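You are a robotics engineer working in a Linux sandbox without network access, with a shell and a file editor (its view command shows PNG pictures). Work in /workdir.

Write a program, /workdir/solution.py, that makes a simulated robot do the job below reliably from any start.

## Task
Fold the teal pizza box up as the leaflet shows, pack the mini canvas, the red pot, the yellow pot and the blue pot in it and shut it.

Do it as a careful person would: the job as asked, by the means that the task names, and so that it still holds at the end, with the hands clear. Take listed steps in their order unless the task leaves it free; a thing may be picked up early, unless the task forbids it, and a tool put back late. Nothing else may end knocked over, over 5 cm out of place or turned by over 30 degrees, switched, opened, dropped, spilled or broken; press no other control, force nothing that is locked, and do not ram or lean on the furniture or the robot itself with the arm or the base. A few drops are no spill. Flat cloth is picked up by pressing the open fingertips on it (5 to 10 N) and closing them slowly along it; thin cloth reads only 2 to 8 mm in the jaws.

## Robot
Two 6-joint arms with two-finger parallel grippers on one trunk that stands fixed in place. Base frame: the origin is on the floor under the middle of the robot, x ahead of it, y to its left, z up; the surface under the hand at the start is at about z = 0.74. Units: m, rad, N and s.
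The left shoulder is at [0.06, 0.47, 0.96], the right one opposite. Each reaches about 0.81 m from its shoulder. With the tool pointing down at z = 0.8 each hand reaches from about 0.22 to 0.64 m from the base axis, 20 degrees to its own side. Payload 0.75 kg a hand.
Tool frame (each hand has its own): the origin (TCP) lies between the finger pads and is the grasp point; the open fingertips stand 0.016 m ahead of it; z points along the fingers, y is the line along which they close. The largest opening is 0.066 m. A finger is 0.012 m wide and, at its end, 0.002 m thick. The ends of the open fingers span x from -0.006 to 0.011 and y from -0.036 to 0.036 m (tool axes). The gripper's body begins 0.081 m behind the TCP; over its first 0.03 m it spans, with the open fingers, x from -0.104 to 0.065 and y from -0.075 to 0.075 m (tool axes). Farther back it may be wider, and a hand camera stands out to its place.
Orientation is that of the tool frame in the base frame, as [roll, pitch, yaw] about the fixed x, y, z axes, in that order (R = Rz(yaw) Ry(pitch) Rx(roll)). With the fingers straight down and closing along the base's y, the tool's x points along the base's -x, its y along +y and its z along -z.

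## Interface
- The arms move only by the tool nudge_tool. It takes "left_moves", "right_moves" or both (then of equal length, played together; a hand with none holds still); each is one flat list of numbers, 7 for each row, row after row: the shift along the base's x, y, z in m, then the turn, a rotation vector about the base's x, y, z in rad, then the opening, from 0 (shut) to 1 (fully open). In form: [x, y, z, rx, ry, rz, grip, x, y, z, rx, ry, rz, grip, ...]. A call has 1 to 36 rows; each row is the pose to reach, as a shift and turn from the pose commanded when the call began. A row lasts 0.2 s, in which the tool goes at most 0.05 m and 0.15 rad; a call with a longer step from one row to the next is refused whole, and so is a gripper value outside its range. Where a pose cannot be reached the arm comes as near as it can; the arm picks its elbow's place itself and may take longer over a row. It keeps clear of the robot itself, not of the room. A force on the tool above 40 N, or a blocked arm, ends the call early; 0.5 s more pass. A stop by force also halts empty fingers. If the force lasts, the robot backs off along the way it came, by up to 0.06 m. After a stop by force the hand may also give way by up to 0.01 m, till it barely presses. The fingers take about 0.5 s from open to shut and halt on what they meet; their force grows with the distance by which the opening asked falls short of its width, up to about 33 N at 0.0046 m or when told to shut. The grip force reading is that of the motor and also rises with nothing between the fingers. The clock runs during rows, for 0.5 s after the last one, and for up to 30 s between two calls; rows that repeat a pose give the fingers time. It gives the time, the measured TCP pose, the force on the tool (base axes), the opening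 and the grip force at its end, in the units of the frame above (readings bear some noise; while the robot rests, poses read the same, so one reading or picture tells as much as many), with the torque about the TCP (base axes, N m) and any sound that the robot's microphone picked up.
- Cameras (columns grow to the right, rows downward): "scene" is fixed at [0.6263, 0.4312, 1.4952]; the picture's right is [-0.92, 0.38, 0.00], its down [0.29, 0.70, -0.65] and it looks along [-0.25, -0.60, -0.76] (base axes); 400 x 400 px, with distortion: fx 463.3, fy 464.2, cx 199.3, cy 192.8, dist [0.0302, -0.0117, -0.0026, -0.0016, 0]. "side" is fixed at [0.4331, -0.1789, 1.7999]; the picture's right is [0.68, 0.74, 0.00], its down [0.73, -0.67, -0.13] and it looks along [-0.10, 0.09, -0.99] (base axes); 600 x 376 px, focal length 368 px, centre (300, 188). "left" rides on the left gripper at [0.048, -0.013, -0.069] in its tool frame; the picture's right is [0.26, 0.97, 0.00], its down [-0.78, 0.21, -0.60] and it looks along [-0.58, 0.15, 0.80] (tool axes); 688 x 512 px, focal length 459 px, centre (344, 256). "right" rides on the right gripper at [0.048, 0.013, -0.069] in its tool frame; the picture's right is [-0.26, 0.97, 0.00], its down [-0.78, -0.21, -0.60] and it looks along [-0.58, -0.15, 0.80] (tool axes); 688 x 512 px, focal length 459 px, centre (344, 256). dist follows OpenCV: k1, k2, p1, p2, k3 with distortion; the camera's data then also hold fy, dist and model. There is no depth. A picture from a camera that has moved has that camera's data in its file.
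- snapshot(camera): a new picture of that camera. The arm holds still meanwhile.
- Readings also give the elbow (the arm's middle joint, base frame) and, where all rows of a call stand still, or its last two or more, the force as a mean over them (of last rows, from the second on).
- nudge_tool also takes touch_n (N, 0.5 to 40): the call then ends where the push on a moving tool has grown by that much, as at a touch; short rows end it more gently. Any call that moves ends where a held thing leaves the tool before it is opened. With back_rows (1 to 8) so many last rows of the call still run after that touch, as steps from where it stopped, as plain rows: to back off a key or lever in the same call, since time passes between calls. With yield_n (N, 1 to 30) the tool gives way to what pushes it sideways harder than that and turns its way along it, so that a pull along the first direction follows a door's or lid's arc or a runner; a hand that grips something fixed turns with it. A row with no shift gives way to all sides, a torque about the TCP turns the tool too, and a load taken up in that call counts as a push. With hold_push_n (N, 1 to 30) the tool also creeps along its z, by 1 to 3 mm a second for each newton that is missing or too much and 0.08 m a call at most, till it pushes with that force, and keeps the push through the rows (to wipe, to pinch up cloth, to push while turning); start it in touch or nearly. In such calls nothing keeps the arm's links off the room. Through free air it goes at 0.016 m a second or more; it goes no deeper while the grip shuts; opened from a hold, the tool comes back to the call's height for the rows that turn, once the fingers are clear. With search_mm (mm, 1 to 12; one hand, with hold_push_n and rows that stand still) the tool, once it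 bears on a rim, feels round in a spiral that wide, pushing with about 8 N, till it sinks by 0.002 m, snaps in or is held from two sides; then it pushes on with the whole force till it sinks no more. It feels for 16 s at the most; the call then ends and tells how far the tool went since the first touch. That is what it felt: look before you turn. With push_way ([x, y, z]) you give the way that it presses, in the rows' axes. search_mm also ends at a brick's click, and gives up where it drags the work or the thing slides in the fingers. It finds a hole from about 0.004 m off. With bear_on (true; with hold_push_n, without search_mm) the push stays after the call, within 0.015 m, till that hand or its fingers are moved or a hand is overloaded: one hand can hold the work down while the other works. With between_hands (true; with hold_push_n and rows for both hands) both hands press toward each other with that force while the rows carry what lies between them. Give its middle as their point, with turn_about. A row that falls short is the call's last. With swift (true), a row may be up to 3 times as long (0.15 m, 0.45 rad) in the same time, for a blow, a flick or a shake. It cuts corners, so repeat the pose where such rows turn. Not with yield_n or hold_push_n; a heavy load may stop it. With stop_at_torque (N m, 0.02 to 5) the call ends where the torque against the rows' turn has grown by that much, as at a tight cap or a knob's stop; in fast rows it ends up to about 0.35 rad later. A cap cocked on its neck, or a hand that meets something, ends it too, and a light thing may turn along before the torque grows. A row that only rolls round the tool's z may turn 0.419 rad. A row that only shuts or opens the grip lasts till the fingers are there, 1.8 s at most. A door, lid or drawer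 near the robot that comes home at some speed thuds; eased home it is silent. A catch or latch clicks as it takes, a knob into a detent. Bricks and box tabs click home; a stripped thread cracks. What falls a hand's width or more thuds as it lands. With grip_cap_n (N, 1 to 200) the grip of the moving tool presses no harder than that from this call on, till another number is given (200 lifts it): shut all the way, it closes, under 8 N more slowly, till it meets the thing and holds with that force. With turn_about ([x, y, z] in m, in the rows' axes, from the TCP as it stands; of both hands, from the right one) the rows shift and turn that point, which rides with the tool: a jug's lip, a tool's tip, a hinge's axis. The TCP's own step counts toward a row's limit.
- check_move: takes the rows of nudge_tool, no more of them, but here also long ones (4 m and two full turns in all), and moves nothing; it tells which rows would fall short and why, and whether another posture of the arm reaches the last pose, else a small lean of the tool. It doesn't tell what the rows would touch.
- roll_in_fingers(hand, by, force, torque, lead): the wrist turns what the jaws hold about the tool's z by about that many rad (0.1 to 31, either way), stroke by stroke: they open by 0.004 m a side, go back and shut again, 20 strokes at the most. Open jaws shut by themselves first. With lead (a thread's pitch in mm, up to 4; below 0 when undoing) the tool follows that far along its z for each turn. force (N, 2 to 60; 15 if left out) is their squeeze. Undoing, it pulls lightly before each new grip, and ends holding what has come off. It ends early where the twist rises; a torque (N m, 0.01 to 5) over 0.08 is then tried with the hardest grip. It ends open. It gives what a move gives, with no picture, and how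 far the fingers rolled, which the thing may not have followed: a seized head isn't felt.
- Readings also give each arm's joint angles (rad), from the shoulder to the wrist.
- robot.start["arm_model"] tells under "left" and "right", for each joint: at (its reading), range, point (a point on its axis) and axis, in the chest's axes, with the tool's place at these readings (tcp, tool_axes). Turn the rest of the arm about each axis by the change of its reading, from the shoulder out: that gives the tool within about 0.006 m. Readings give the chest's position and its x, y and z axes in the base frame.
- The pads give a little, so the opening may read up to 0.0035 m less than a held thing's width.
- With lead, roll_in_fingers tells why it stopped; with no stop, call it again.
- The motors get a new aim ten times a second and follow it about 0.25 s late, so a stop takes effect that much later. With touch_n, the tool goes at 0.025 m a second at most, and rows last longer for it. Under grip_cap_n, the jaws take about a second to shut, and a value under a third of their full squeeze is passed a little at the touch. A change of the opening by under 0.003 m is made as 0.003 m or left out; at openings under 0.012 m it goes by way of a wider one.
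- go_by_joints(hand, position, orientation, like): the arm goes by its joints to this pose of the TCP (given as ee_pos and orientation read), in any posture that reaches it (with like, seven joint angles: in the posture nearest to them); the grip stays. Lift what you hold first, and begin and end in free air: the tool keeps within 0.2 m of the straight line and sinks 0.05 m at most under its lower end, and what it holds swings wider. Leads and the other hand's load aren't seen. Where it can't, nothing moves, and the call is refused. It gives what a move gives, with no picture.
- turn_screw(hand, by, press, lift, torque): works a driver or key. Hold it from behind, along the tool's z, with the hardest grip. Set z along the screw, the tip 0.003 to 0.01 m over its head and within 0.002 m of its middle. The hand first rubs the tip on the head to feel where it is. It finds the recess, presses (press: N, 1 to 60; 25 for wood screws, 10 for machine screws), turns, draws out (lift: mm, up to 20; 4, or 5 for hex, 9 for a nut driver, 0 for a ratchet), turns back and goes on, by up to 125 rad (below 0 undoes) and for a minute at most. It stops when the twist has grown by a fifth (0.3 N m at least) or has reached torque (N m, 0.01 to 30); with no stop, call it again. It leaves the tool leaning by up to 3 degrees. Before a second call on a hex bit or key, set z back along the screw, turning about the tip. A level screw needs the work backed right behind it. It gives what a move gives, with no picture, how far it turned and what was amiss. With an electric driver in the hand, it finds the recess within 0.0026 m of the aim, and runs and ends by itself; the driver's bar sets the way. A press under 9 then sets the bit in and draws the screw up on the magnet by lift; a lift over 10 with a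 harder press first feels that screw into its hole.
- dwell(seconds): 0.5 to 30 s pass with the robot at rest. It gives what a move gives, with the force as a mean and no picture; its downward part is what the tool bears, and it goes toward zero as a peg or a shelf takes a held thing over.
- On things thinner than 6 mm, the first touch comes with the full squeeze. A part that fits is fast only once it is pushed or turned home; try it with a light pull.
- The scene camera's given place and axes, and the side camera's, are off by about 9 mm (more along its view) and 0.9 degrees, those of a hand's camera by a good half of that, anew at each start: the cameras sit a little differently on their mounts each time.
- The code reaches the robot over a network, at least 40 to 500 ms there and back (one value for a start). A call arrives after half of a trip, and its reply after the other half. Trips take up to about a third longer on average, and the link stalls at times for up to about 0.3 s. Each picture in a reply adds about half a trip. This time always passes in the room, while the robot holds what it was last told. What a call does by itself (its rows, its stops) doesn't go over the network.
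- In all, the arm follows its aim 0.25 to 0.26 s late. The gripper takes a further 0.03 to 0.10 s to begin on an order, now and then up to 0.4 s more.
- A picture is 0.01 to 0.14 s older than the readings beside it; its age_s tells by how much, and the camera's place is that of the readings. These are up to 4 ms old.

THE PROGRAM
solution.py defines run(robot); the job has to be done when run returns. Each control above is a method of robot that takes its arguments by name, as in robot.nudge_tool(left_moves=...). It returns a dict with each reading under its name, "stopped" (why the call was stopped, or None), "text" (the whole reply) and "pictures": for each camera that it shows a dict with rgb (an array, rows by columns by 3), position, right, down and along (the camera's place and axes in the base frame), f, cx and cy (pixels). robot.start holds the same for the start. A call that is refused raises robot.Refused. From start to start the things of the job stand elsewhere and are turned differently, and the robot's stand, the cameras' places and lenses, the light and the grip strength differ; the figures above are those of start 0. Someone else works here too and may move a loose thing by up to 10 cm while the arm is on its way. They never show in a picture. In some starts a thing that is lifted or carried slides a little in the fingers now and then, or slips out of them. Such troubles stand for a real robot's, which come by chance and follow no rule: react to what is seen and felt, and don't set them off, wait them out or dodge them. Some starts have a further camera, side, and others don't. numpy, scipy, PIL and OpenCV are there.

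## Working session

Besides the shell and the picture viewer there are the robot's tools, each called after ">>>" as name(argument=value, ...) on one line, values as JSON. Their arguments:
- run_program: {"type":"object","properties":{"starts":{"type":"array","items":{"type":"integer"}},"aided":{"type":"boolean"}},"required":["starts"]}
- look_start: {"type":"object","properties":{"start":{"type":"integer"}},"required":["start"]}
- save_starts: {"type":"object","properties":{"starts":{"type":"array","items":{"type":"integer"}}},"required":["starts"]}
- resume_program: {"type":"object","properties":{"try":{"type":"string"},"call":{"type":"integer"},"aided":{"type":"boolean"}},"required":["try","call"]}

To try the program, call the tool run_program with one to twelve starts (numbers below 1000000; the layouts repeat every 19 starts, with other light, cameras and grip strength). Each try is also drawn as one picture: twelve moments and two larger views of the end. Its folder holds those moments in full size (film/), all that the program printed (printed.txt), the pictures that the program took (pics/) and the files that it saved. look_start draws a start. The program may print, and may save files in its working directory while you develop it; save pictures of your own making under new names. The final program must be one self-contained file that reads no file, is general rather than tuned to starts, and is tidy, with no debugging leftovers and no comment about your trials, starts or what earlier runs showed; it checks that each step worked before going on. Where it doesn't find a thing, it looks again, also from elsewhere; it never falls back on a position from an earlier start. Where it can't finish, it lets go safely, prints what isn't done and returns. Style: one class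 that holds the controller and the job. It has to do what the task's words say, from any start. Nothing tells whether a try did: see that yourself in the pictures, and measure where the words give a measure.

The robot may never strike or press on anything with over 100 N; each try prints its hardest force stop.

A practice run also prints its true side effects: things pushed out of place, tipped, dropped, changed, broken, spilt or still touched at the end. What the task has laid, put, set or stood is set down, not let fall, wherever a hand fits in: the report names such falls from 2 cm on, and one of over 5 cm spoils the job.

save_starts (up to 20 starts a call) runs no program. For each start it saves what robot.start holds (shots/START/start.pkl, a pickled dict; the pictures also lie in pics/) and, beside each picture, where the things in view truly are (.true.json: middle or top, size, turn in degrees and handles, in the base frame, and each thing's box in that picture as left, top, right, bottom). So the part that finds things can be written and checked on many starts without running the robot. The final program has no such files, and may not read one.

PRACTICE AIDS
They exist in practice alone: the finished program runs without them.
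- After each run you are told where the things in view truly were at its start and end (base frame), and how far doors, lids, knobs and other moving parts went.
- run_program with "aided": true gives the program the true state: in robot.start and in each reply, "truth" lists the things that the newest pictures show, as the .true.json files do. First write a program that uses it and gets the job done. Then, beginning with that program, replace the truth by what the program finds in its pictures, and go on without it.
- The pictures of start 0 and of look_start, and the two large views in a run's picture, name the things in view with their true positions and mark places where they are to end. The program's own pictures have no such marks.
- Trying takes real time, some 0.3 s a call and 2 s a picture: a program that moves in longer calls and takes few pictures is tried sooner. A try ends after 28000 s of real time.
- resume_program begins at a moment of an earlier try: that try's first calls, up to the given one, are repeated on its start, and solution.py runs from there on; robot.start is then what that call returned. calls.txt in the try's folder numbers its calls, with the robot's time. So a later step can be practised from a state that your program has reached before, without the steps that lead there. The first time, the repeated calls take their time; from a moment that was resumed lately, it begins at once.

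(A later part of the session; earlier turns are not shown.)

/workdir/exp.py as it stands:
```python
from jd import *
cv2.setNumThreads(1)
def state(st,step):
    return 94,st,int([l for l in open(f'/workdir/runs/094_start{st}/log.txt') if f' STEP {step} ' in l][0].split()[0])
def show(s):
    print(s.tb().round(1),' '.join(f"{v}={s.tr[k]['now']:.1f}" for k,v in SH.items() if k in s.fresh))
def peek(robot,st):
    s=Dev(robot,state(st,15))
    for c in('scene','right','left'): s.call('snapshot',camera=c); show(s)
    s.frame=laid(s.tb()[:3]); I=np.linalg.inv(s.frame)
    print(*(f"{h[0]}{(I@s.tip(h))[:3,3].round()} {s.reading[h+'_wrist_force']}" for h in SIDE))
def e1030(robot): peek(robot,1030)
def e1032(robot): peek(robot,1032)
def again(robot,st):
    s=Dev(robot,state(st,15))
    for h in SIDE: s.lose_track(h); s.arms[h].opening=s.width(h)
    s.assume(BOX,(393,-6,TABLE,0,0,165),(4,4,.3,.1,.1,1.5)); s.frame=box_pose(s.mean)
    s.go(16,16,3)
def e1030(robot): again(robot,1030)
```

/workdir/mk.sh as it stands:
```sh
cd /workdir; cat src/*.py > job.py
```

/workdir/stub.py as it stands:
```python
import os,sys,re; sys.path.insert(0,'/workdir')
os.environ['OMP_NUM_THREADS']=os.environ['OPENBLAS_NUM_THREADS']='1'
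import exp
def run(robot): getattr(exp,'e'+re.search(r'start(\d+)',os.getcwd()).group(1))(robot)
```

```bash
cd /workdir && sed -n 385,510p src/f_fold.py; cat lg2.sh
```

```text
            self.move('left', self.front_grip(50))
        self.latch_front_wall()

    def front_grip(self, opening, push=0, lift=0):
        """The aim at which the left hand holds the box by its front wall."""
        return self.at((self.front_x, -88, 22 + lift), tool(180), opening, force=-push * Z)

    def grab_front(self, x=0):
        self.front_x = x
        self.glide('left', self.front_grip(40, lift=75))
        self.move('left', self.front_grip(40))
        self.settle('left')
        self.clamp('left', self.front_grip(0), 'front wall', 9, 22)
        self.arms['left'].busy = True
        self.carry_box(self.box_place())

    def tipped(self):
        """How far the left hand has tipped the box up."""
        return np.degrees(np.arcsin(self.frame[2, 1]))

    def lead_box(self, level, tilt):
        """Take it that the left hand brings the box to a level pose, tipped up over its front edge."""
        frame = level @ about(FRONT_EDGE, X, tilt)
        pose = frame @ np.linalg.inv(self.frame) @ box_pose(self.mean)
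        self.frame = frame
        self.mean[BOX] = *pose[:3, 3], np.degrees(np.arcsin(pose[2, 1])), 0, bearing(pose[:3, 0]) % 360
        self.assume(LEVEL, self.mean[LEVEL] if tilt else (TABLE, 0, 0), (4, 2.5, 1) if tilt else (0.3, 0.1, 0.1))
        self.arms['left'].unload = Aim(level @ np.linalg.inv(frame) @ self.front_grip(0).pose)
        return self.front_grip(0, 8)

    def carry_box(self, place, tilt=0):
        """Slide the box to a place by its front wall and tip it up so far."""
        tipped = self.tipped()
        start = self.frame @ about(FRONT_EDGE, X, -tipped)
        aims = [self.lead_box(between(start, laid(place), part), tipped + part * (tilt - tipped))
                for part in (0.25, 0.5, 0.75, 1)]
        self.move('left', *(Aim(aim.pose) for aim in aims), aims[-1], step=12, turn=4)
        self.disturb(4, 1.5 + length(difference(start, laid(place))[0]) / 25)
        if self.width('left') < 5:
            raise Setback('the front wall has slipped from the jaws')

    def drop_front(self):
        self.move('left', self.front_grip(0), self.front_grip(28), wait=1)
        self.arms['left'].unload = None
        self.release('left')

    def fold_back_ears(self):
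        """The left hand holds the front wall off its middle, to leave room for the right one."""
        for _ in range(3):
            self.inspect(('right', 0, 90, -120, 150), ('left', 0, -80, 130, 130))
            ears = [name for name in ('right back ear', 'left back ear') if self.angle(name) < 83]
            if not ears:
                return
            self.grab_front(-28)
            for name in ears:
                self.fold_ear('right', name, (10, 5, 0))
            self.drop_front()
        raise Setback('a back ear does not stay in')

    def lid_angle(self):
        """How far the lid has come up from the table; 180 is shut."""
        return self.angle('back wall') + self.angle('lid')

    def watch_lid(self):
        """Look at the lid from above, while the left hand holds the box."""
        self.park('right')
        self.slacken(LID_CREASES, 4)
        target = self.on_panel('lid', shift(250 * Y), {})[:3, 3]
        self.track_box(self.view('scene'), self.peer('right', target, self.box_place()[2] - 150, 170))

    def take_panel(self, name, grip):
        """Bring the right jaws over a panel's edge and shut them on it."""
        aim = Aim(self.on_panel(name, grip, {}), OPEN)
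        self.glide('right', aim._replace(pose=aim.pose @ shift(-BACK_OFF * Z)))
        self.move('right', aim)
        self.settle('right')
        self.clamp('right', aim, name, 3, 25)

    def swing(self, name, grip, crease, top, rest):
        """With a panel in the right jaws, turn a crease far over, let it take a set and let go.

        As the flap comes over, a lid that stands high is drawn back so that the wrist can follow.
        """
        def aim(angle):
            excess = max(self.lid_angle() + angle / 2 - 98, 0) if crease == 'flap' else 0
            drawn_back = {other: self.angle(other) - excess / 2 for other in ('back wall', 'lid')}
            return Aim(self.on_panel(name, grip, {**drawn_back, crease: angle}))

        def arc(start, end):
            return [aim(angle) for angle in np.linspace(start, end, int(abs(end - start) / 8) + 2)]

        self.move('right', *arc(self.angle(crease), top), turn=8)
        self.pause(7)
        held = self.width('right') > 0.9
        self.move('right', *arc(top, rest + 8 * np.sign(top)), turn=8)
        self.move('right', Aim(self.goal('right'), 34), wait=1)
        self.move('right', Aim(self.goal('right') @ shift(-BACK_OFF * Z)))
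        self.expect({crease: rest}, 5 if held else 25)
        if not held:
            raise Setback(f'the {name} has slipped from the jaws')

    def take_box(self):
        if not self.arms['left'].busy:
            self.inspect(('right', 0, 90, -120, 170), ('left', 0, -80, 130, 130))
            self.grab_front()

    def raise_lid(self):
        """Tip the box up to get hold of the flap, and swing the back wall and the lid upright."""
        self.take_box()
        self.carry_box(FOR_LID)
        self.carry_box(FOR_LID, np.clip(34 - self.angle('back wall'), 0, 34))
        self.expect({'back wall': self.angle('back wall') - 2, 'lid': -1}, 2)
        self.watch_lid()
        self.take_panel('flap', FLAP_GRIP)
        ways, tipped, angle = {'left': [], 'right': []}, self.tipped(), self.angle('back wall')
        for part in np.linspace(0, 1, 7)[1:]:
            ways['left'].append(self.lead_box(laid(FOR_LID), tipped * (1 - part)))
            self.mean[CREASE['back wall']] = angle + (50 - angle) * part
            ways['right'].append(Aim(self.on_panel('flap', FLAP_GRIP, {})))
        self.move_both(ways, step=15, turn=4)
        self.swing('flap', FLAP_GRIP, 'back wall', 100, 38)
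        self.expect({'lid': 0, 'flap': 0}, 4)
        self.watch_lid()
        if self.lid_angle() < 20:
            raise Setback('the lid does not stay up')

grep -v "peer\|rise" runs/$1*/log.txt | awk -v a=$2 -v b=$3 '$1>=a && $1<=b' | sed -E 's/ (Rfe|Lfe|top|iw|fw|Rbe|Lbe)[=+-][0-9]+//g; s/   m / /; s/ +/ /g; s/\[ /[/g' | cut -c1-170
```

```bash
cd /workdir && cp stub.py solution.py && awk 'length>120' job.py | wc -l
```

```text
0
```

>>> resume_program(try="093_start1030", call=633, aided=true)

```text
start 1030: the program ran to its end; ended at 1484 s after 159 calls; force stops 0; side effects: none; picture: runs/098_start1030/film.png
truly, at the start (base frame, m): teal pizza box middle [0.495, -0.113, 0.741], turned 179.0 degrees; mini canvas middle [0.603, 0.3, 0.749], turned -88.0 degrees; teal pizza box inside top [0.495, -0.115, 0.743], turned 179.0 degrees; red pot middle [0.546, 0.208, 0.75], turned 152.0 degrees; yellow pot middle [0.446, 0.249, 0.75], turned 116.0 degrees; blue pot middle [0.395, 0.387, 0.75], turned 5.0 degrees; teal pizza box right side middle [0.383, -0.111, 0.741], turned to 0.0 degrees (shut 90.0, open 0.0); teal pizza box right front ear middle [0.386, 0.006, 0.741], turned to -0.0 degrees (shut 90.0, open 0.0); teal pizza box right back ear middle [0.381, -0.228, 0.741], turned to 0.0 degrees (shut 90.0, open 0.0); teal pizza box front wall middle [0.498, 0.004, 0.741], turned to -0.0 degrees (shut 90.0, open 0.0); teal pizza box back wall middle [0.493, -0.231, 0.741], turned to -0.0 degrees (shut 90.0, open 0.0); teal pizza box wall top middle [0.498, 0.033, 0.741], turned to -0.0 degrees (shut 90.0, open 0.0); teal pizza box inner wall middle [0.499, 0.061, 0.741], turned to 0.0 degrees (shut 90.0, open 0.0); teal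 pizza box right lid wing middle [0.389, -0.344, 0.741], turned to 0.0 degrees (shut 90.0, open 0.0); teal pizza box left side middle [0.608, -0.116, 0.741], turned to 0.0 degrees (shut 90.0, open 0.0); teal pizza box left front ear middle [0.61, 0.002, 0.741], turned to -0.0 degrees (shut 90.0, open 0.0)
truly, at the end (base frame, m): teal pizza box middle [0.393, -0.01, 0.741], turned 165.0 degrees; red pot middle [0.419, -0.054, 0.753], turned 91.0 degrees; yellow pot middle [0.432, 0.015, 0.753], turned 41.0 degrees; blue pot middle [0.368, 0.039, 0.753], turned -86.0 degrees; teal pizza box back wall middle [0.369, -0.099, 0.767], turned to 87.6 degrees (shut 90.0, open 0.0); teal pizza box wall top middle [0.416, 0.076, 0.792], turned to 92.1 degrees (shut 90.0, open 0.0); teal pizza box left back ear middle [0.426, -0.11, 0.767], turned to 89.5 degrees (shut 90.0, open 0.0); teal pizza box front wall middle [0.417, 0.079, 0.767], turned to 89.5 degrees (shut 90.0, open 0.0); teal pizza box inner wall middle [0.415, 0.072, 0.767], turned to 87.1 degrees (shut 90.0, open 0.0); teal pizza box lid flap middle [0.414, 0.068, 0.765], turned to 85.4 degrees (shut 90.0, open 0.0); teal pizza box lid middle [0.391, -0.017, 0.789], turned to 94.3 degrees (shut 90.0, open 0.0); teal pizza box right side middle [0.31, 0.013, 0.767], turned to 90.9 degrees (shut 90.0, open 0.0); teal pizza box right lid wing middle [0.312, 0.008, 0.769], turned to 89.9 degrees (shut 90.0, open 0.0); teal pizza box left lid wing middle [0.471, -0.035, 0.769], turned to 89.7 degrees (shut 90.0, open 0.0); teal pizza box left side middle [0.476, -0.032, 0.767], turned to 89.6 degrees (shut 90.0, open 0.0)
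truly, parts that move: teal pizza box right side turns from 90 (shut) to 0 (open) degrees: 0 at the start, 0 to 91.3 on the way, 90.9 at the end; teal pizza box right front ear turns from 90 (shut) to 0 (open) degrees: -0 at the start, -0 to 90.9 on the way, 89.6 at the end; teal pizza box right back ear turns from 90 (shut) to 0 (open) degrees: 0 at the start, 0 to 89.5 on the way, 89.5 at the end; teal pizza box front wall turns from 90 (shut) to 0 (open) degrees: -0 at the start, -0 to 90.6 on the way, 89.5 at the end; teal pizza box back wall turns from 90 (shut) to 0 (open) degrees: -0 at the start, -0 to 90.7 on the way, 87.6 at the end; teal pizza box wall top turns from 90 (shut) to 0 (open) degrees: -0 at the start, -0 to 93 on the way, 92.1 at the end; teal pizza box inner wall turns from 90 (shut) to 0 (open) degrees: 0 at the start, 0 to 93.7 on the way, 87.1 at the end; teal pizza box right lid wing turns from 90 (shut) to 0 (open) degrees: 0 at the start, 0 to 151 on the way, 89.9 at the end
['16:630:a wing has caught on a side'] | 393,-10,165 Rs=91 Rbe=90 Lbe=90 fw=90 top=92 iw=87 bw=88 lid=94 Rw=90 Lw=90 flap=85
```

```bash
cd /workdir && sh mk.sh && cp job.py solution.py && cp job.py v/job_099.py && rm -rf v/src_099 && cp -r src v/src_099 && python -c "import ast;ast.parse(open('solution.py').read())" && grep -n "open(\|truth\|import " solution.py | head -20
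```

```text
10:import re
11:from collections import namedtuple
12:from contextlib import suppress
13:from functools import partial
14:from itertools import cycle, islice, product
15:from types import SimpleNamespace
17:import cv2
18:import numpy as np
19:from scipy.spatial.distance import cdist
20:from scipy.spatial.transform import Rotation
```

>>> run_program(starts=[1036,1037,1038,1039,1040,1041,1042,1043,1044,1045,1046,1047])

```text
start 1036: the program ran to its end; ended at 1336 s after 753 calls; force stops 1, the hardest at 40 N; side effects: none; picture: runs/099_start1036/film.png
truly, at the start (base frame, m): teal pizza box middle [0.311, -0.148, 0.741], turned 113.0 degrees; mini canvas middle [0.627, 0.188, 0.749], turned -86.0 degrees; teal pizza box inside top [0.31, -0.149, 0.743], turned 113.0 degrees; red pot middle [0.498, 0.257, 0.75], turned -38.0 degrees; yellow pot middle [0.311, 0.074, 0.75], turned 130.0 degrees; blue pot middle [0.467, 0.076, 0.75], turned -54.0 degrees; teal pizza box front wall middle [0.419, -0.102, 0.741], turned to -0.0 degrees (shut 90.0, open 0.0); teal pizza box right side middle [0.267, -0.045, 0.741], turned to 0.0 degrees (shut 90.0, open 0.0); teal pizza box right front ear middle [0.375, 0.001, 0.741], turned to -0.0 degrees (shut 90.0, open 0.0); teal pizza box wall top middle [0.446, -0.091, 0.741], turned to -0.0 degrees (shut 90.0, open 0.0); teal pizza box inner wall middle [0.472, -0.079, 0.741], turned to 0.0 degrees (shut 90.0, open 0.0); teal pizza box left side middle [0.355, -0.251, 0.741], turned to 0.0 degrees (shut 90.0, open 0.0); teal pizza box left front ear middle [0.463, -0.205, 0.741], turned to -0.0 degrees (shut 90.0, open 0.0); teal pizza box back wall middle [0.203, -0.194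, 0.741], turned to -0.0 degrees (shut 90.0, open 0.0); teal pizza box right back ear middle [0.16, -0.091, 0.741], turned to 0.0 degrees (shut 90.0, open 0.0); teal pizza box left back ear middle [0.248, -0.297, 0.741], turned to 0.0 degrees (shut 90.0, open 0.0)
truly, at the end (base frame, m): teal pizza box middle [0.394, -0.012, 0.741], turned 164.0 degrees; mini canvas middle [0.359, -0.023, 0.752], turned 166.0 degrees; teal pizza box inside top [0.393, -0.014, 0.743], turned 164.0 degrees; red pot middle [0.419, -0.05, 0.753], turned -102.0 degrees; yellow pot middle [0.434, 0.019, 0.753], turned 83.0 degrees; blue pot middle [0.379, 0.043, 0.753], turned -40.0 degrees; teal pizza box back wall middle [0.368, -0.101, 0.767], turned to 87.7 degrees (shut 90.0, open 0.0); teal pizza box right front ear middle [0.363, 0.089, 0.767], turned to 89.6 degrees (shut 90.0, open 0.0); teal pizza box right back ear middle [0.313, -0.081, 0.767], turned to 89.5 degrees (shut 90.0, open 0.0); teal pizza box wall top middle [0.418, 0.073, 0.793], turned to 88.3 degrees (shut 90.0, open 0.0); teal pizza box left back ear middle [0.425, -0.113, 0.767], turned to 89.5 degrees (shut 90.0, open 0.0); teal pizza box front wall middle [0.419, 0.076, 0.767], turned to 89.4 degrees (shut 90.0, open 0.0); teal pizza box inner wall middle [0.417, 0.069, 0.768], turned to 90.9 degrees (shut 90.0, open 0.0); teal pizza box lid flap middle [0.416, 0.065, 0.765], turned to 85.2 degrees (shut 90.0, open 0.0); teal pizza box lid middle [0.392, -0.019, 0.789], turned to 94.5 degrees (shut 90.0, open 0.0); teal pizza box right side middle [0.31, 0.012, 0.767], turned to 89.7 degrees (shut 90.0, open 0.0)
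truly, parts that move: teal pizza box front wall turns from 90 (shut) to 0 (open) degrees: -0 at the start, -0.1 to 90.6 on the way, 89.4 at the end; teal pizza box right side turns from 90 (shut) to 0 (open) degrees: 0 at the start, 0 to 158.1 on the way, 89.7 at the end; teal pizza box right front ear turns from 90 (shut) to 0 (open) degrees: -0 at the start, -63.2 to 150.2 on the way, 89.6 at the end; teal pizza box wall top turns from 90 (shut) to 0 (open) degrees: -0 at the start, -0.4 to 98.3 on the way, 88.3 at the end; teal pizza box inner wall turns from 90 (shut) to 0 (open) degrees: 0 at the start, 0 to 109.4 on the way, 90.9 at the end; teal pizza box left side turns from 90 (shut) to 0 (open) degrees: 0 at the start, 0 to 147.7 on the way, 89.6 at the end; teal pizza box left front ear turns from 90 (shut) to 0 (open) degrees: -0 at the start, -26.9 to 148.7 on the way, 89.6 at the end; teal pizza box back wall turns from 90 (shut) to 0 (open) degrees: -0 at the start, -1.3 to 90.5 on the way, 87.7 at the end
The box is folded, packed and shut.

start 1037: the program ran to its end; ended at 1419 s after 689 calls; force stops 1, the hardest at 40 N; side effects: none; picture: runs/099_start1037/film.png
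truly, at the start (base frame, m): teal pizza box middle [0.366, -0.043, 0.741], turned -147.0 degrees; mini canvas middle [0.396, 0.239, 0.749], turned 176.0 degrees; teal pizza box inside top [0.367, -0.044, 0.743], turned -147.0 degrees; red pot middle [0.303, 0.223, 0.75], turned 72.0 degrees; yellow pot middle [0.517, 0.323, 0.75], turned 91.0 degrees; blue pot middle [0.569, 0.21, 0.75], turned 164.0 degrees; teal pizza box front wall middle [0.302, 0.055, 0.741], turned to -0.0 degrees (shut 90.0, open 0.0); teal pizza box wall top middle [0.286, 0.08, 0.741], turned to -0.0 degrees (shut 90.0, open 0.0); teal pizza box right front ear middle [0.208, -0.005, 0.741], turned to -0.0 degrees (shut 90.0, open 0.0); teal pizza box inner wall middle [0.271, 0.104, 0.741], turned to 0.0 degrees (shut 90.0, open 0.0); teal pizza box right side middle [0.272, -0.104, 0.741], turned to 0.0 degrees (shut 90.0, open 0.0); teal pizza box left front ear middle [0.396, 0.117, 0.741], turned to -0.0 degrees (shut 90.0, open 0.0); teal pizza box left side middle [0.46, 0.018, 0.741], turned to 0.0 degrees (shut 90.0, open 0.0); teal pizza box back wall middle [0.43, -0.141, 0.741], turned to -0.0 degrees (shut 90.0, open 0.0); teal pizza box right back ear middle [0.336, -0.202, 0.741], turned to 0.0 degrees (shut 90.0, open 0.0); teal pizza box left back ear middle [0.524, -0.08, 0.741], turned to 0.0 degrees (shut 90.0, open 0.0)
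truly, at the end (base frame, m): teal pizza box middle [0.386, -0.013, 0.741], turned 165.0 degrees; mini canvas middle [0.351, -0.036, 0.752], turned 165.0 degrees; teal pizza box inside top [0.386, -0.015, 0.743], turned 165.0 degrees; yellow pot middle [0.426, 0.016, 0.753], turned 4.0 degrees; blue pot middle [0.361, 0.036, 0.753], turned 84.0 degrees; teal pizza box back wall middle [0.362, -0.103, 0.767], turned to 87.6 degrees (shut 90.0, open 0.0); teal pizza box right front ear middle [0.354, 0.087, 0.767], turned to 89.6 degrees (shut 90.0, open 0.0); teal pizza box wall top middle [0.409, 0.072, 0.793], turned to 87.3 degrees (shut 90.0, open 0.0); teal pizza box front wall middle [0.41, 0.075, 0.767], turned to 89.4 degrees (shut 90.0, open 0.0); teal pizza box inner wall middle [0.408, 0.068, 0.768], turned to 91.9 degrees (shut 90.0, open 0.0); teal pizza box lid flap middle [0.407, 0.064, 0.766], turned to 85.5 degrees (shut 90.0, open 0.0); teal pizza box lid middle [0.384, -0.02, 0.79], turned to 94.2 degrees (shut 90.0, open 0.0); teal pizza box right side middle [0.303, 0.009, 0.767], turned to 90.6 degrees (shut 90.0, open 0.0); teal pizza box left front ear middle [0.465, 0.057, 0.767], turned to 89.6 degrees (shut 90.0, open 0.0); teal pizza box right lid wing middle [0.306, 0.004, 0.77], turned to 90.1 degrees (shut 90.0, open 0.0); teal pizza box left lid wing middle [0.464, -0.039, 0.77], turned to 90.0 degrees (shut 90.0, open 0.0)
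truly, parts that move: teal pizza box front wall turns from 90 (shut) to 0 (open) degrees: -0 at the start, -0 to 90.6 on the way, 89.4 at the end; teal pizza box wall top turns from 90 (shut) to 0 (open) degrees: -0 at the start, -0.5 to 98.3 on the way, 87.3 at the end; teal pizza box right front ear turns from 90 (shut) to 0 (open) degrees: -0 at the start, -40.1 to 149.7 on the way, 89.6 at the end; teal pizza box inner wall turns from 90 (shut) to 0 (open) degrees: 0 at the start, 0 to 109 on the way, 91.9 at the end; teal pizza box right side turns from 90 (shut) to 0 (open) degrees: 0 at the start, 0 to 151.4 on the way, 90.6 at the end; teal pizza box left front ear turns from 90 (shut) to 0 (open) degrees: -0 at the start, -28.8 to 148 on the way, 89.6 at the end; teal pizza box left side turns from 90 (shut) to 0 (open) degrees: 0 at the start, 0 to 148.6 on the way, 89.6 at the end; teal pizza box back wall turns from 90 (shut) to 0 (open) degrees: -0 at the start, -3.1 to 90.5 on the way, 87.6 at the end
The box is folded, packed and shut.

start 1038: the program ran to its end; ended at 1625 s after 789 calls; force stops 0; side effects: none; picture: runs/099_start1038/film.png
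truly, at the start (base frame, m): teal pizza box middle [0.329, -0.249, 0.741], turned 99.0 degrees; mini canvas middle [0.581, 0.079, 0.749], turned -49.0 degrees; teal pizza box inside top [0.327, -0.25, 0.743], turned 99.0 degrees; red pot middle [0.379, -0.024, 0.75], turned -110.0 degrees; yellow pot middle [0.585, -0.019, 0.75], turned 31.0 degrees; blue pot middle [0.485, -0.026, 0.75], turned 149.0 degrees; teal pizza box left front ear middle [0.463, -0.341, 0.741], turned to -0.0 degrees (shut 90.0, open 0.0); leaflet middle [0.507, -0.553, 0.873], turned -150.0 degrees; teal pizza box wall top middle [0.473, -0.226, 0.741], turned to -0.0 degrees (shut 90.0, open 0.0); teal pizza box front wall middle [0.444, -0.231, 0.741], turned to -0.0 degrees (shut 90.0, open 0.0); teal pizza box inner wall middle [0.501, -0.221, 0.741], turned to 0.0 degrees (shut 90.0, open 0.0); teal pizza box left side middle [0.347, -0.36, 0.741], turned to 0.0 degrees (shut 90.0, open 0.0); teal pizza box right front ear middle [0.427, -0.12, 0.741], turned to -0.0 degrees (shut 90.0, open 0.0); teal pizza box left back ear middle [0.231, -0.379, 0.741], turned to 0.0 degrees (shut 90.0, open 0.0); teal pizza box right side middle [0.311, -0.139, 0.741], turned to 0.0 degrees (shut 90.0, open 0.0); teal pizza box back wall middle [0.213, -0.268, 0.741], turned to -0.0 degrees (shut 90.0, open 0.0)
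truly, at the end (base frame, m): teal pizza box middle [0.386, -0.014, 0.741], turned 164.0 degrees; mini canvas middle [0.352, -0.036, 0.752], turned 162.0 degrees; teal pizza box inside top [0.386, -0.015, 0.743], turned 164.0 degrees; red pot middle [0.411, -0.056, 0.753], turned -144.0 degrees; yellow pot middle [0.43, 0.018, 0.753], turned -33.0 degrees; blue pot middle [0.366, 0.038, 0.753], turned 94.0 degrees; teal pizza box back wall middle [0.361, -0.103, 0.767], turned to 87.6 degrees (shut 90.0, open 0.0); teal pizza box right front ear middle [0.355, 0.087, 0.767], turned to 89.6 degrees (shut 90.0, open 0.0); teal pizza box right back ear middle [0.307, -0.083, 0.767], turned to 89.5 degrees (shut 90.0, open 0.0); teal pizza box left back ear middle [0.418, -0.114, 0.767], turned to 89.4 degrees (shut 90.0, open 0.0); teal pizza box wall top middle [0.41, 0.072, 0.793], turned to 87.9 degrees (shut 90.0, open 0.0); teal pizza box front wall middle [0.411, 0.075, 0.767], turned to 89.4 degrees (shut 90.0, open 0.0); teal pizza box inner wall middle [0.409, 0.068, 0.768], turned to 91.3 degrees (shut 90.0, open 0.0); teal pizza box lid flap middle [0.408, 0.064, 0.768], turned to 86.2 degrees (shut 90.0, open 0.0); teal pizza box lid middle [0.384, -0.02, 0.791], turned to 93.5 degrees (shut 90.0, open 0.0); teal pizza box right side middle [0.303, 0.01, 0.767], turned to 90.2 degrees (shut 90.0, open 0.0)
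truly, parts that move: teal pizza box left front ear turns from 90 (shut) to 0 (open) degrees: -0 at the start, -27.8 to 148.4 on the way, 89.6 at the end; teal pizza box wall top turns from 90 (shut) to 0 (open) degrees: -0 at the start, -0.4 to 98.3 on the way, 87.9 at the end; teal pizza box front wall turns from 90 (shut) to 0 (open) degrees: -0 at the start, -0.1 to 90.5 on the way, 89.4 at the end; teal pizza box inner wall turns from 90 (shut) to 0 (open) degrees: 0 at the start, 0 to 108.1 on the way, 91.3 at the end; teal pizza box left side turns from 90 (shut) to 0 (open) degrees: 0 at the start, 0 to 148.3 on the way, 89.6 at the end; teal pizza box right front ear turns from 90 (shut) to 0 (open) degrees: -0 at the start, -41.9 to 150.2 on the way, 89.6 at the end; teal pizza box left back ear turns from 90 (shut) to 0 (open) degrees: 0 at the start, -28.1 to 147.9 on the way, 89.4 at the end; teal pizza box right side turns from 90 (shut) to 0 (open) degrees: 0 at the start, -0.1 to 152 on the way, 90.2 at the end
The box is folded, packed and shut.

start 1039: the program ran to its end; ended at 1357 s after 757 calls; force stops 0; side effects: none; picture: runs/099_start1039/film.png
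truly, at the start (base frame, m): teal pizza box middle [0.341, -0.256, 0.741], turned 145.0 degrees; mini canvas middle [0.643, 0.084, 0.749], turned 134.0 degrees; teal pizza box inside top [0.34, -0.257, 0.743], turned 145.0 degrees; red pot middle [0.501, 0.175, 0.75], turned -83.0 degrees; yellow pot middle [0.508, -0.071, 0.75], turned 121.0 degrees; blue pot middle [0.55, -0.001, 0.75], turned 14.0 degrees; leaflet middle [0.584, -0.426, 0.873], turned -133.0 degrees; teal pizza box left side middle [0.433, -0.32, 0.741], turned to 0.0 degrees (shut 90.0, open 0.0); teal pizza box left front ear middle [0.5, -0.223, 0.741], turned to -0.0 degrees (shut 90.0, open 0.0); teal pizza box left back ear middle [0.366, -0.416, 0.741], turned to 0.0 degrees (shut 90.0, open 0.0); teal pizza box front wall middle [0.408, -0.159, 0.741], turned to -0.0 degrees (shut 90.0, open 0.0); teal pizza box wall top middle [0.424, -0.136, 0.741], turned to -0.0 degrees (shut 90.0, open 0.0); teal pizza box back wall middle [0.274, -0.352, 0.741], turned to -0.0 degrees (shut 90.0, open 0.0); teal pizza box inner wall middle [0.44, -0.112, 0.741], turned to 0.0 degrees (shut 90.0, open 0.0); teal pizza box right side middle [0.249, -0.192, 0.741], turned to 0.0 degrees (shut 90.0, open 0.0); teal pizza box left lid wing middle [0.292, -0.505, 0.741], turned to 0.0 degrees (shut 90.0, open 0.0)
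truly, at the end (base frame, m): teal pizza box middle [0.396, -0.009, 0.741], turned 165.0 degrees; mini canvas middle [0.361, -0.029, 0.752], turned -15.0 degrees; teal pizza box inside top [0.396, -0.011, 0.743], turned 165.0 degrees; red pot middle [0.422, -0.046, 0.753], turned -139.0 degrees; yellow pot middle [0.439, 0.021, 0.753], turned 153.0 degrees; blue pot middle [0.374, 0.047, 0.753], turned -46.0 degrees; teal pizza box back wall middle [0.373, -0.099, 0.767], turned to 87.6 degrees (shut 90.0, open 0.0); teal pizza box right front ear middle [0.363, 0.091, 0.767], turned to 89.6 degrees (shut 90.0, open 0.0); teal pizza box wall top middle [0.418, 0.077, 0.793], turned to 89.5 degrees (shut 90.0, open 0.0); teal pizza box left back ear middle [0.43, -0.109, 0.767], turned to 89.5 degrees (shut 90.0, open 0.0); teal pizza box front wall middle [0.419, 0.08, 0.767], turned to 89.4 degrees (shut 90.0, open 0.0); teal pizza box inner wall middle [0.418, 0.073, 0.767], turned to 89.7 degrees (shut 90.0, open 0.0); teal pizza box lid flap middle [0.416, 0.068, 0.766], turned to 85.6 degrees (shut 90.0, open 0.0); teal pizza box lid middle [0.394, -0.016, 0.79], turned to 94.2 degrees (shut 90.0, open 0.0); teal pizza box right side middle [0.312, 0.013, 0.767], turned to 89.7 degrees (shut 90.0, open 0.0); teal pizza box left front ear middle [0.474, 0.062, 0.767], turned to 89.6 degrees (shut 90.0, open 0.0)
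truly, parts that move: teal pizza box left side turns from 90 (shut) to 0 (open) degrees: 0 at the start, 0 to 148.6 on the way, 89.6 at the end; teal pizza box left front ear turns from 90 (shut) to 0 (open) degrees: -0 at the start, -28.7 to 148.4 on the way, 89.6 at the end; teal pizza box left back ear turns from 90 (shut) to 0 (open) degrees: 0 at the start, -29.2 to 149.2 on the way, 89.5 at the end; teal pizza box front wall turns from 90 (shut) to 0 (open) degrees: -0 at the start, -0.1 to 90.6 on the way, 89.4 at the end; teal pizza box wall top turns from 90 (shut) to 0 (open) degrees: -0 at the start, -0.5 to 98.4 on the way, 89.5 at the end; teal pizza box back wall turns from 90 (shut) to 0 (open) degrees: -0 at the start, -1.1 to 90.5 on the way, 87.6 at the end; teal pizza box inner wall turns from 90 (shut) to 0 (open) degrees: 0 at the start, 0 to 103.9 on the way, 89.7 at the end; teal pizza box right side turns from 90 (shut) to 0 (open) degrees: 0 at the start, 0 to 151.3 on the way, 89.7 at the end
The box is folded, packed and shut.

start 1040: the program ran to its end; ended at 1415 s after 740 calls; force stops 0; side effects: none; picture: runs/099_start1040/film.png
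truly, at the start (base frame, m): teal pizza box middle [0.379, -0.131, 0.741], turned 19.0 degrees; mini canvas middle [0.456, 0.225, 0.749], turned -20.0 degrees; teal pizza box inside top [0.378, -0.129, 0.743], turned 19.0 degrees; red pot middle [0.549, 0.23, 0.75], turned 43.0 degrees; yellow pot middle [0.248, 0.323, 0.75], turned 73.0 degrees; blue pot middle [0.368, 0.413, 0.75], turned -41.0 degrees; teal pizza box back wall middle [0.341, -0.02, 0.741], turned to -0.0 degrees (shut 90.0, open 0.0); teal pizza box left back ear middle [0.235, -0.057, 0.741], turned to 0.0 degrees (shut 90.0, open 0.0); teal pizza box left side middle [0.273, -0.167, 0.741], turned to 0.0 degrees (shut 90.0, open 0.0); teal pizza box right back ear middle [0.447, 0.016, 0.741], turned to 0.0 degrees (shut 90.0, open 0.0); teal pizza box right side middle [0.485, -0.095, 0.741], turned to 0.0 degrees (shut 90.0, open 0.0); teal pizza box lid middle [0.305, 0.086, 0.741], turned to 0.0 degrees (shut 90.0, open 0.0); teal pizza box left lid wing middle [0.207, 0.056, 0.741], turned to 0.0 degrees (shut 90.0, open 0.0); teal pizza box front wall middle [0.417, -0.242, 0.741], turned to -0.0 degrees (shut 90.0, open 0.0); teal pizza box right lid wing middle [0.4, 0.122, 0.741], turned to 0.0 degrees (shut 90.0, open 0.0); teal pizza box lid flap middle [0.27, 0.188, 0.741], turned to 0.0 degrees (shut 90.0, open 0.0)
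truly, at the end (base frame, m): teal pizza box middle [0.39, -0.009, 0.741], turned 164.0 degrees; mini canvas middle [0.354, -0.029, 0.752], turned -14.0 degrees; teal pizza box inside top [0.389, -0.01, 0.743], turned 164.0 degrees; red pot middle [0.414, -0.05, 0.753], turned -22.0 degrees; yellow pot middle [0.431, 0.016, 0.753], turned 6.0 degrees; blue pot middle [0.369, 0.038, 0.753], turned -121.0 degrees; teal pizza box back wall middle [0.365, -0.098, 0.767], turned to 87.6 degrees (shut 90.0, open 0.0); teal pizza box right front ear middle [0.358, 0.092, 0.767], turned to 89.6 degrees (shut 90.0, open 0.0); teal pizza box right back ear middle [0.31, -0.078, 0.767], turned to 89.4 degrees (shut 90.0, open 0.0); teal pizza box left back ear middle [0.422, -0.11, 0.767], turned to 89.4 degrees (shut 90.0, open 0.0); teal pizza box wall top middle [0.414, 0.077, 0.793], turned to 86.2 degrees (shut 90.0, open 0.0); teal pizza box front wall middle [0.414, 0.08, 0.767], turned to 89.4 degrees (shut 90.0, open 0.0); teal pizza box inner wall middle [0.413, 0.073, 0.768], turned to 93.0 degrees (shut 90.0, open 0.0); teal pizza box lid flap middle [0.411, 0.069, 0.767], turned to 86.0 degrees (shut 90.0, open 0.0); teal pizza box lid middle [0.388, -0.016, 0.79], turned to 93.8 degrees (shut 90.0, open 0.0); teal pizza box right side middle [0.306, 0.015, 0.767], turned to 89.6 degrees (shut 90.0, open 0.0)
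truly, parts that move: teal pizza box back wall turns from 90 (shut) to 0 (open) degrees: -0 at the start, -1.2 to 90.5 on the way, 87.6 at the end; teal pizza box left back ear turns from 90 (shut) to 0 (open) degrees: 0 at the start, -30.6 to 149.5 on the way, 89.4 at the end; teal pizza box left side turns from 90 (shut) to 0 (open) degrees: 0 at the start, -0.1 to 148.9 on the way, 89.6 at the end; teal pizza box right back ear turns from 90 (shut) to 0 (open) degrees: 0 at the start, -47.8 to 150.1 on the way, 89.4 at the end; teal pizza box right side turns from 90 (shut) to 0 (open) degrees: 0 at the start, -0.1 to 153.5 on the way, 89.6 at the end; teal pizza box lid turns from 90 (shut) to 0 (open) degrees: 0 at the start, -4.9 to 93.8 on the way, 93.8 at the end; teal pizza box left lid wing turns from 90 (shut) to 0 (open) degrees: 0 at the start, 0 to 151.5 on the way, 89.4 at the end; teal pizza box front wall turns from 90 (shut) to 0 (open) degrees: -0 at the start, -0.1 to 90.6 on the way, 89.4 at the end
The box is folded, packed and shut.

start 1041: the program ran to its end; ended at 1204 s after 632 calls; force stops 0; side effects: none; picture: runs/099_start1041/film.png
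truly, at the start (base frame, m): teal pizza box middle [0.418, -0.084, 0.741], turned -149.0 degrees; mini canvas middle [0.358, 0.278, 0.749], turned 108.0 degrees; teal pizza box inside top [0.418, -0.086, 0.743], turned -149.0 degrees; red pot middle [0.536, 0.221, 0.75], turned 100.0 degrees; yellow pot middle [0.606, 0.325, 0.75], turned 141.0 degrees; blue pot middle [0.448, 0.252, 0.75], turned 18.0 degrees; teal pizza box right side middle [0.321, -0.142, 0.741], turned to 0.0 degrees (shut 90.0, open 0.0); teal pizza box right front ear middle [0.261, -0.041, 0.741], turned to -0.0 degrees (shut 90.0, open 0.0); teal pizza box front wall middle [0.357, 0.016, 0.741], turned to -0.0 degrees (shut 90.0, open 0.0); teal pizza box wall top middle [0.342, 0.041, 0.741], turned to -0.0 degrees (shut 90.0, open 0.0); teal pizza box inner wall middle [0.328, 0.065, 0.741], turned to 0.0 degrees (shut 90.0, open 0.0); teal pizza box right back ear middle [0.382, -0.242, 0.741], turned to 0.0 degrees (shut 90.0, open 0.0); teal pizza box back wall middle [0.478, -0.185, 0.741], turned to -0.0 degrees (shut 90.0, open 0.0); teal pizza box left side middle [0.514, -0.027, 0.741], turned to 0.0 degrees (shut 90.0, open 0.0); teal pizza box left front ear middle [0.453, 0.074, 0.741], turned to -0.0 degrees (shut 90.0, open 0.0); teal pizza box left back ear middle [0.574, -0.127, 0.741], turned to 0.0 degrees (shut 90.0, open 0.0)
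truly, at the end (base frame, m): teal pizza box middle [0.391, -0.006, 0.741], turned 166.0 degrees; mini canvas middle [0.358, -0.027, 0.752], turned -15.0 degrees; teal pizza box inside top [0.391, -0.007, 0.743], turned 166.0 degrees; red pot middle [0.417, -0.047, 0.753], turned 37.0 degrees; yellow pot middle [0.432, 0.021, 0.753], turned 51.0 degrees; blue pot middle [0.368, 0.045, 0.753], turned -58.0 degrees; teal pizza box back wall middle [0.368, -0.095, 0.767], turned to 87.7 degrees (shut 90.0, open 0.0); teal pizza box right front ear middle [0.358, 0.094, 0.767], turned to 89.6 degrees (shut 90.0, open 0.0); teal pizza box right back ear middle [0.313, -0.077, 0.767], turned to 89.7 degrees (shut 90.0, open 0.0); teal pizza box wall top middle [0.413, 0.08, 0.793], turned to 82.7 degrees (shut 90.0, open 0.0); teal pizza box left back ear middle [0.426, -0.106, 0.767], turned to 89.6 degrees (shut 90.0, open 0.0); teal pizza box front wall middle [0.414, 0.083, 0.767], turned to 89.5 degrees (shut 90.0, open 0.0); teal pizza box inner wall middle [0.412, 0.076, 0.768], turned to 96.4 degrees (shut 90.0, open 0.0); teal pizza box lid flap middle [0.411, 0.072, 0.765], turned to 85.3 degrees (shut 90.0, open 0.0); teal pizza box lid middle [0.39, -0.013, 0.789], turned to 94.5 degrees (shut 90.0, open 0.0); teal pizza box right side middle [0.307, 0.016, 0.767], turned to 89.7 degrees (shut 90.0, open 0.0)
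truly, parts that move: teal pizza box right side turns from 90 (shut) to 0 (open) degrees: 0 at the start, 0 to 153.2 on the way, 89.7 at the end; teal pizza box right front ear turns from 90 (shut) to 0 (open) degrees: -0 at the start, -46.5 to 148.1 on the way, 89.6 at the end; teal pizza box front wall turns from 90 (shut) to 0 (open) degrees: -0 at the start, -0.1 to 90.6 on the way, 89.5 at the end; teal pizza box wall top turns from 90 (shut) to 0 (open) degrees: -0 at the start, -0.5 to 98.3 on the way, 82.7 at the end; teal pizza box inner wall turns from 90 (shut) to 0 (open) degrees: 0 at the start, 0 to 109.7 on the way, 96.4 at the end; teal pizza box right back ear turns from 90 (shut) to 0 (open) degrees: 0 at the start, -46.9 to 149.8 on the way, 89.7 at the end; teal pizza box back wall turns from 90 (shut) to 0 (open) degrees: -0 at the start, -0.9 to 90.5 on the way, 87.7 at the end; teal pizza box left side turns from 90 (shut) to 0 (open) degrees: 0 at the start, 0 to 148.4 on the way, 89.6 at the end
The box is folded, packed and shut.

start 1042: the program ran to its end; ended at 1201 s after 677 calls; force stops 0; side effects: none; picture: runs/099_start1042/film.png
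truly, at the start (base frame, m): teal pizza box middle [0.351, -0.183, 0.741], turned 171.0 degrees; mini canvas middle [0.61, 0.157, 0.749], turned -81.0 degrees; teal pizza box inside top [0.351, -0.185, 0.743], turned 171.0 degrees; red pot middle [0.446, 0.144, 0.75], turned -176.0 degrees; yellow pot middle [0.581, 0.01, 0.75], turned -164.0 degrees; blue pot middle [0.569, -0.136, 0.75], turned 5.0 degrees; teal pizza box back wall middle [0.334, -0.299, 0.741], turned to -0.0 degrees (shut 90.0, open 0.0); teal pizza box inner wall middle [0.377, -0.01, 0.741], turned to 0.0 degrees (shut 90.0, open 0.0); teal pizza box left side middle [0.462, -0.2, 0.741], turned to 0.0 degrees (shut 90.0, open 0.0); teal pizza box wall top middle [0.373, -0.039, 0.741], turned to -0.0 degrees (shut 90.0, open 0.0); teal pizza box right side middle [0.24, -0.166, 0.741], turned to 0.0 degrees (shut 90.0, open 0.0); teal pizza box left back ear middle [0.445, -0.315, 0.741], turned to 0.0 degrees (shut 90.0, open 0.0); teal pizza box right back ear middle [0.223, -0.282, 0.741], turned to 0.0 degrees (shut 90.0, open 0.0); teal pizza box right front ear middle [0.258, -0.05, 0.741], turned to -0.0 degrees (shut 90.0, open 0.0); teal pizza box front wall middle [0.369, -0.067, 0.741], turned to -0.0 degrees (shut 90.0, open 0.0); teal pizza box lid middle [0.317, -0.41, 0.741], turned to 0.0 degrees (shut 90.0, open 0.0)
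truly, at the end (base frame, m): teal pizza box middle [0.388, -0.01, 0.741], turned 165.0 degrees; mini canvas middle [0.354, -0.029, 0.752], turned 166.0 degrees; teal pizza box inside top [0.387, -0.012, 0.743], turned 165.0 degrees; red pot middle [0.412, -0.053, 0.753], turned 135.0 degrees; yellow pot middle [0.428, 0.019, 0.753], turned 133.0 degrees; blue pot middle [0.364, 0.034, 0.753], turned 47.0 degrees; teal pizza box back wall middle [0.365, -0.1, 0.767], turned to 87.6 degrees (shut 90.0, open 0.0); teal pizza box right front ear middle [0.355, 0.09, 0.767], turned to 89.6 degrees (shut 90.0, open 0.0); teal pizza box right back ear middle [0.309, -0.081, 0.767], turned to 89.5 degrees (shut 90.0, open 0.0); teal pizza box wall top middle [0.41, 0.075, 0.793], turned to 87.7 degrees (shut 90.0, open 0.0); teal pizza box left back ear middle [0.422, -0.111, 0.767], turned to 89.5 degrees (shut 90.0, open 0.0); teal pizza box front wall middle [0.411, 0.079, 0.767], turned to 89.4 degrees (shut 90.0, open 0.0); teal pizza box inner wall middle [0.409, 0.072, 0.768], turned to 91.5 degrees (shut 90.0, open 0.0); teal pizza box lid flap middle [0.408, 0.067, 0.765], turned to 85.3 degrees (shut 90.0, open 0.0); teal pizza box lid middle [0.386, -0.017, 0.789], turned to 94.5 degrees (shut 90.0, open 0.0); teal pizza box right side middle [0.304, 0.011, 0.767], turned to 89.6 degrees (shut 90.0, open 0.0)
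truly, parts that move: teal pizza box back wall turns from 90 (shut) to 0 (open) degrees: -0 at the start, -1.2 to 90.5 on the way, 87.6 at the end; teal pizza box inner wall turns from 90 (shut) to 0 (open) degrees: 0 at the start, -0.2 to 109.3 on the way, 91.5 at the end; teal pizza box left side turns from 90 (shut) to 0 (open) degrees: 0 at the start, 0 to 148.5 on the way, 89.6 at the end; teal pizza box wall top turns from 90 (shut) to 0 (open) degrees: -0 at the start, -0.5 to 98.2 on the way, 87.7 at the end; teal pizza box right side turns from 90 (shut) to 0 (open) degrees: 0 at the start, 0 to 148.6 on the way, 89.6 at the end; teal pizza box left back ear turns from 90 (shut) to 0 (open) degrees: 0 at the start, -28.7 to 148.6 on the way, 89.5 at the end; teal pizza box right back ear turns from 90 (shut) to 0 (open) degrees: 0 at the start, -29.3 to 150.1 on the way, 89.5 at the end; teal pizza box right front ear turns from 90 (shut) to 0 (open) degrees: -0 at the start, -28.8 to 148.6 on the way, 89.6 at the end
The box is folded, packed and shut.

start 1043: the program ran to its end; ended at 1147 s after 640 calls; force stops 0; side effects: none; picture: runs/099_start1043/film.png
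truly, at the start (base frame, m): teal pizza box middle [0.408, -0.032, 0.741], turned 177.0 degrees; mini canvas middle [0.551, 0.341, 0.749], turned -136.0 degrees; teal pizza box inside top [0.408, -0.034, 0.743], turned 177.0 degrees; red pot middle [0.433, 0.311, 0.75], turned -96.0 degrees; yellow pot middle [0.379, 0.222, 0.75], turned -60.0 degrees; blue pot middle [0.284, 0.218, 0.75], turned -122.0 degrees; teal pizza box right side middle [0.296, -0.026, 0.741], turned to 0.0 degrees (shut 90.0, open 0.0); teal pizza box right back ear middle [0.289, -0.142, 0.741], turned to 0.0 degrees (shut 90.0, open 0.0); teal pizza box back wall middle [0.401, -0.149, 0.741], turned to -0.0 degrees (shut 90.0, open 0.0); teal pizza box right front ear middle [0.303, 0.091, 0.741], turned to -0.0 degrees (shut 90.0, open 0.0); teal pizza box front wall middle [0.415, 0.085, 0.741], turned to -0.0 degrees (shut 90.0, open 0.0); teal pizza box inner wall middle [0.418, 0.142, 0.741], turned to 0.0 degrees (shut 90.0, open 0.0); teal pizza box left side middle [0.52, -0.039, 0.741], turned to 0.0 degrees (shut 90.0, open 0.0); teal pizza box wall top middle [0.416, 0.114, 0.741], turned to -0.0 degrees (shut 90.0, open 0.0); teal pizza box left back ear middle [0.513, -0.155, 0.741], turned to 0.0 degrees (shut 90.0, open 0.0); teal pizza box right lid wing middle [0.293, -0.259, 0.741], turned to 0.0 degrees (shut 90.0, open 0.0)
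truly, at the end (base frame, m): teal pizza box middle [0.396, -0.01, 0.741], turned 165.0 degrees; mini canvas middle [0.361, -0.032, 0.752], turned 164.0 degrees; teal pizza box inside top [0.395, -0.012, 0.743], turned 165.0 degrees; red pot middle [0.422, -0.047, 0.753], turned -163.0 degrees; yellow pot middle [0.437, 0.018, 0.753], turned -127.0 degrees; blue pot middle [0.372, 0.04, 0.753], turned -178.0 degrees; teal pizza box right front ear middle [0.362, 0.09, 0.767], turned to 89.6 degrees (shut 90.0, open 0.0); teal pizza box back wall middle [0.372, -0.1, 0.767], turned to 87.7 degrees (shut 90.0, open 0.0); teal pizza box wall top middle [0.418, 0.076, 0.793], turned to 90.4 degrees (shut 90.0, open 0.0); teal pizza box right back ear middle [0.317, -0.081, 0.767], turned to 89.5 degrees (shut 90.0, open 0.0); teal pizza box left back ear middle [0.43, -0.11, 0.767], turned to 89.5 degrees (shut 90.0, open 0.0); teal pizza box front wall middle [0.419, 0.079, 0.767], turned to 89.4 degrees (shut 90.0, open 0.0); teal pizza box inner wall middle [0.417, 0.072, 0.767], turned to 88.8 degrees (shut 90.0, open 0.0); teal pizza box lid flap middle [0.416, 0.067, 0.765], turned to 85.2 degrees (shut 90.0, open 0.0); teal pizza box right side middle [0.312, 0.012, 0.767], turned to 89.6 degrees (shut 90.0, open 0.0); teal pizza box lid middle [0.394, -0.017, 0.789], turned to 94.5 degrees (shut 90.0, open 0.0)
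truly, parts that move: teal pizza box right side turns from 90 (shut) to 0 (open) degrees: 0 at the start, 0 to 150 on the way, 89.6 at the end; teal pizza box right back ear turns from 90 (shut) to 0 (open) degrees: 0 at the start, -35 to 148.4 on the way, 89.5 at the end; teal pizza box back wall turns from 90 (shut) to 0 (open) degrees: -0 at the start, -1.4 to 90.5 on the way, 87.7 at the end; teal pizza box right front ear turns from 90 (shut) to 0 (open) degrees: -0 at the start, -34.5 to 149.2 on the way, 89.6 at the end; teal pizza box front wall turns from 90 (shut) to 0 (open) degrees: -0 at the start, -0.1 to 90.6 on the way, 89.4 at the end; teal pizza box inner wall turns from 90 (shut) to 0 (open) degrees: 0 at the start, 0 to 109.6 on the way, 88.8 at the end; teal pizza box left side turns from 90 (shut) to 0 (open) degrees: 0 at the start, 0 to 148.5 on the way, 89.6 at the end; teal pizza box wall top turns from 90 (shut) to 0 (open) degrees: -0 at the start, -0.5 to 98.3 on the way, 90.4 at the end
The box is folded, packed and shut.

start 1044: the program ran to its end; ended at 1343 s after 641 calls; force stops 0; side effects: none; picture: runs/099_start1044/film.png
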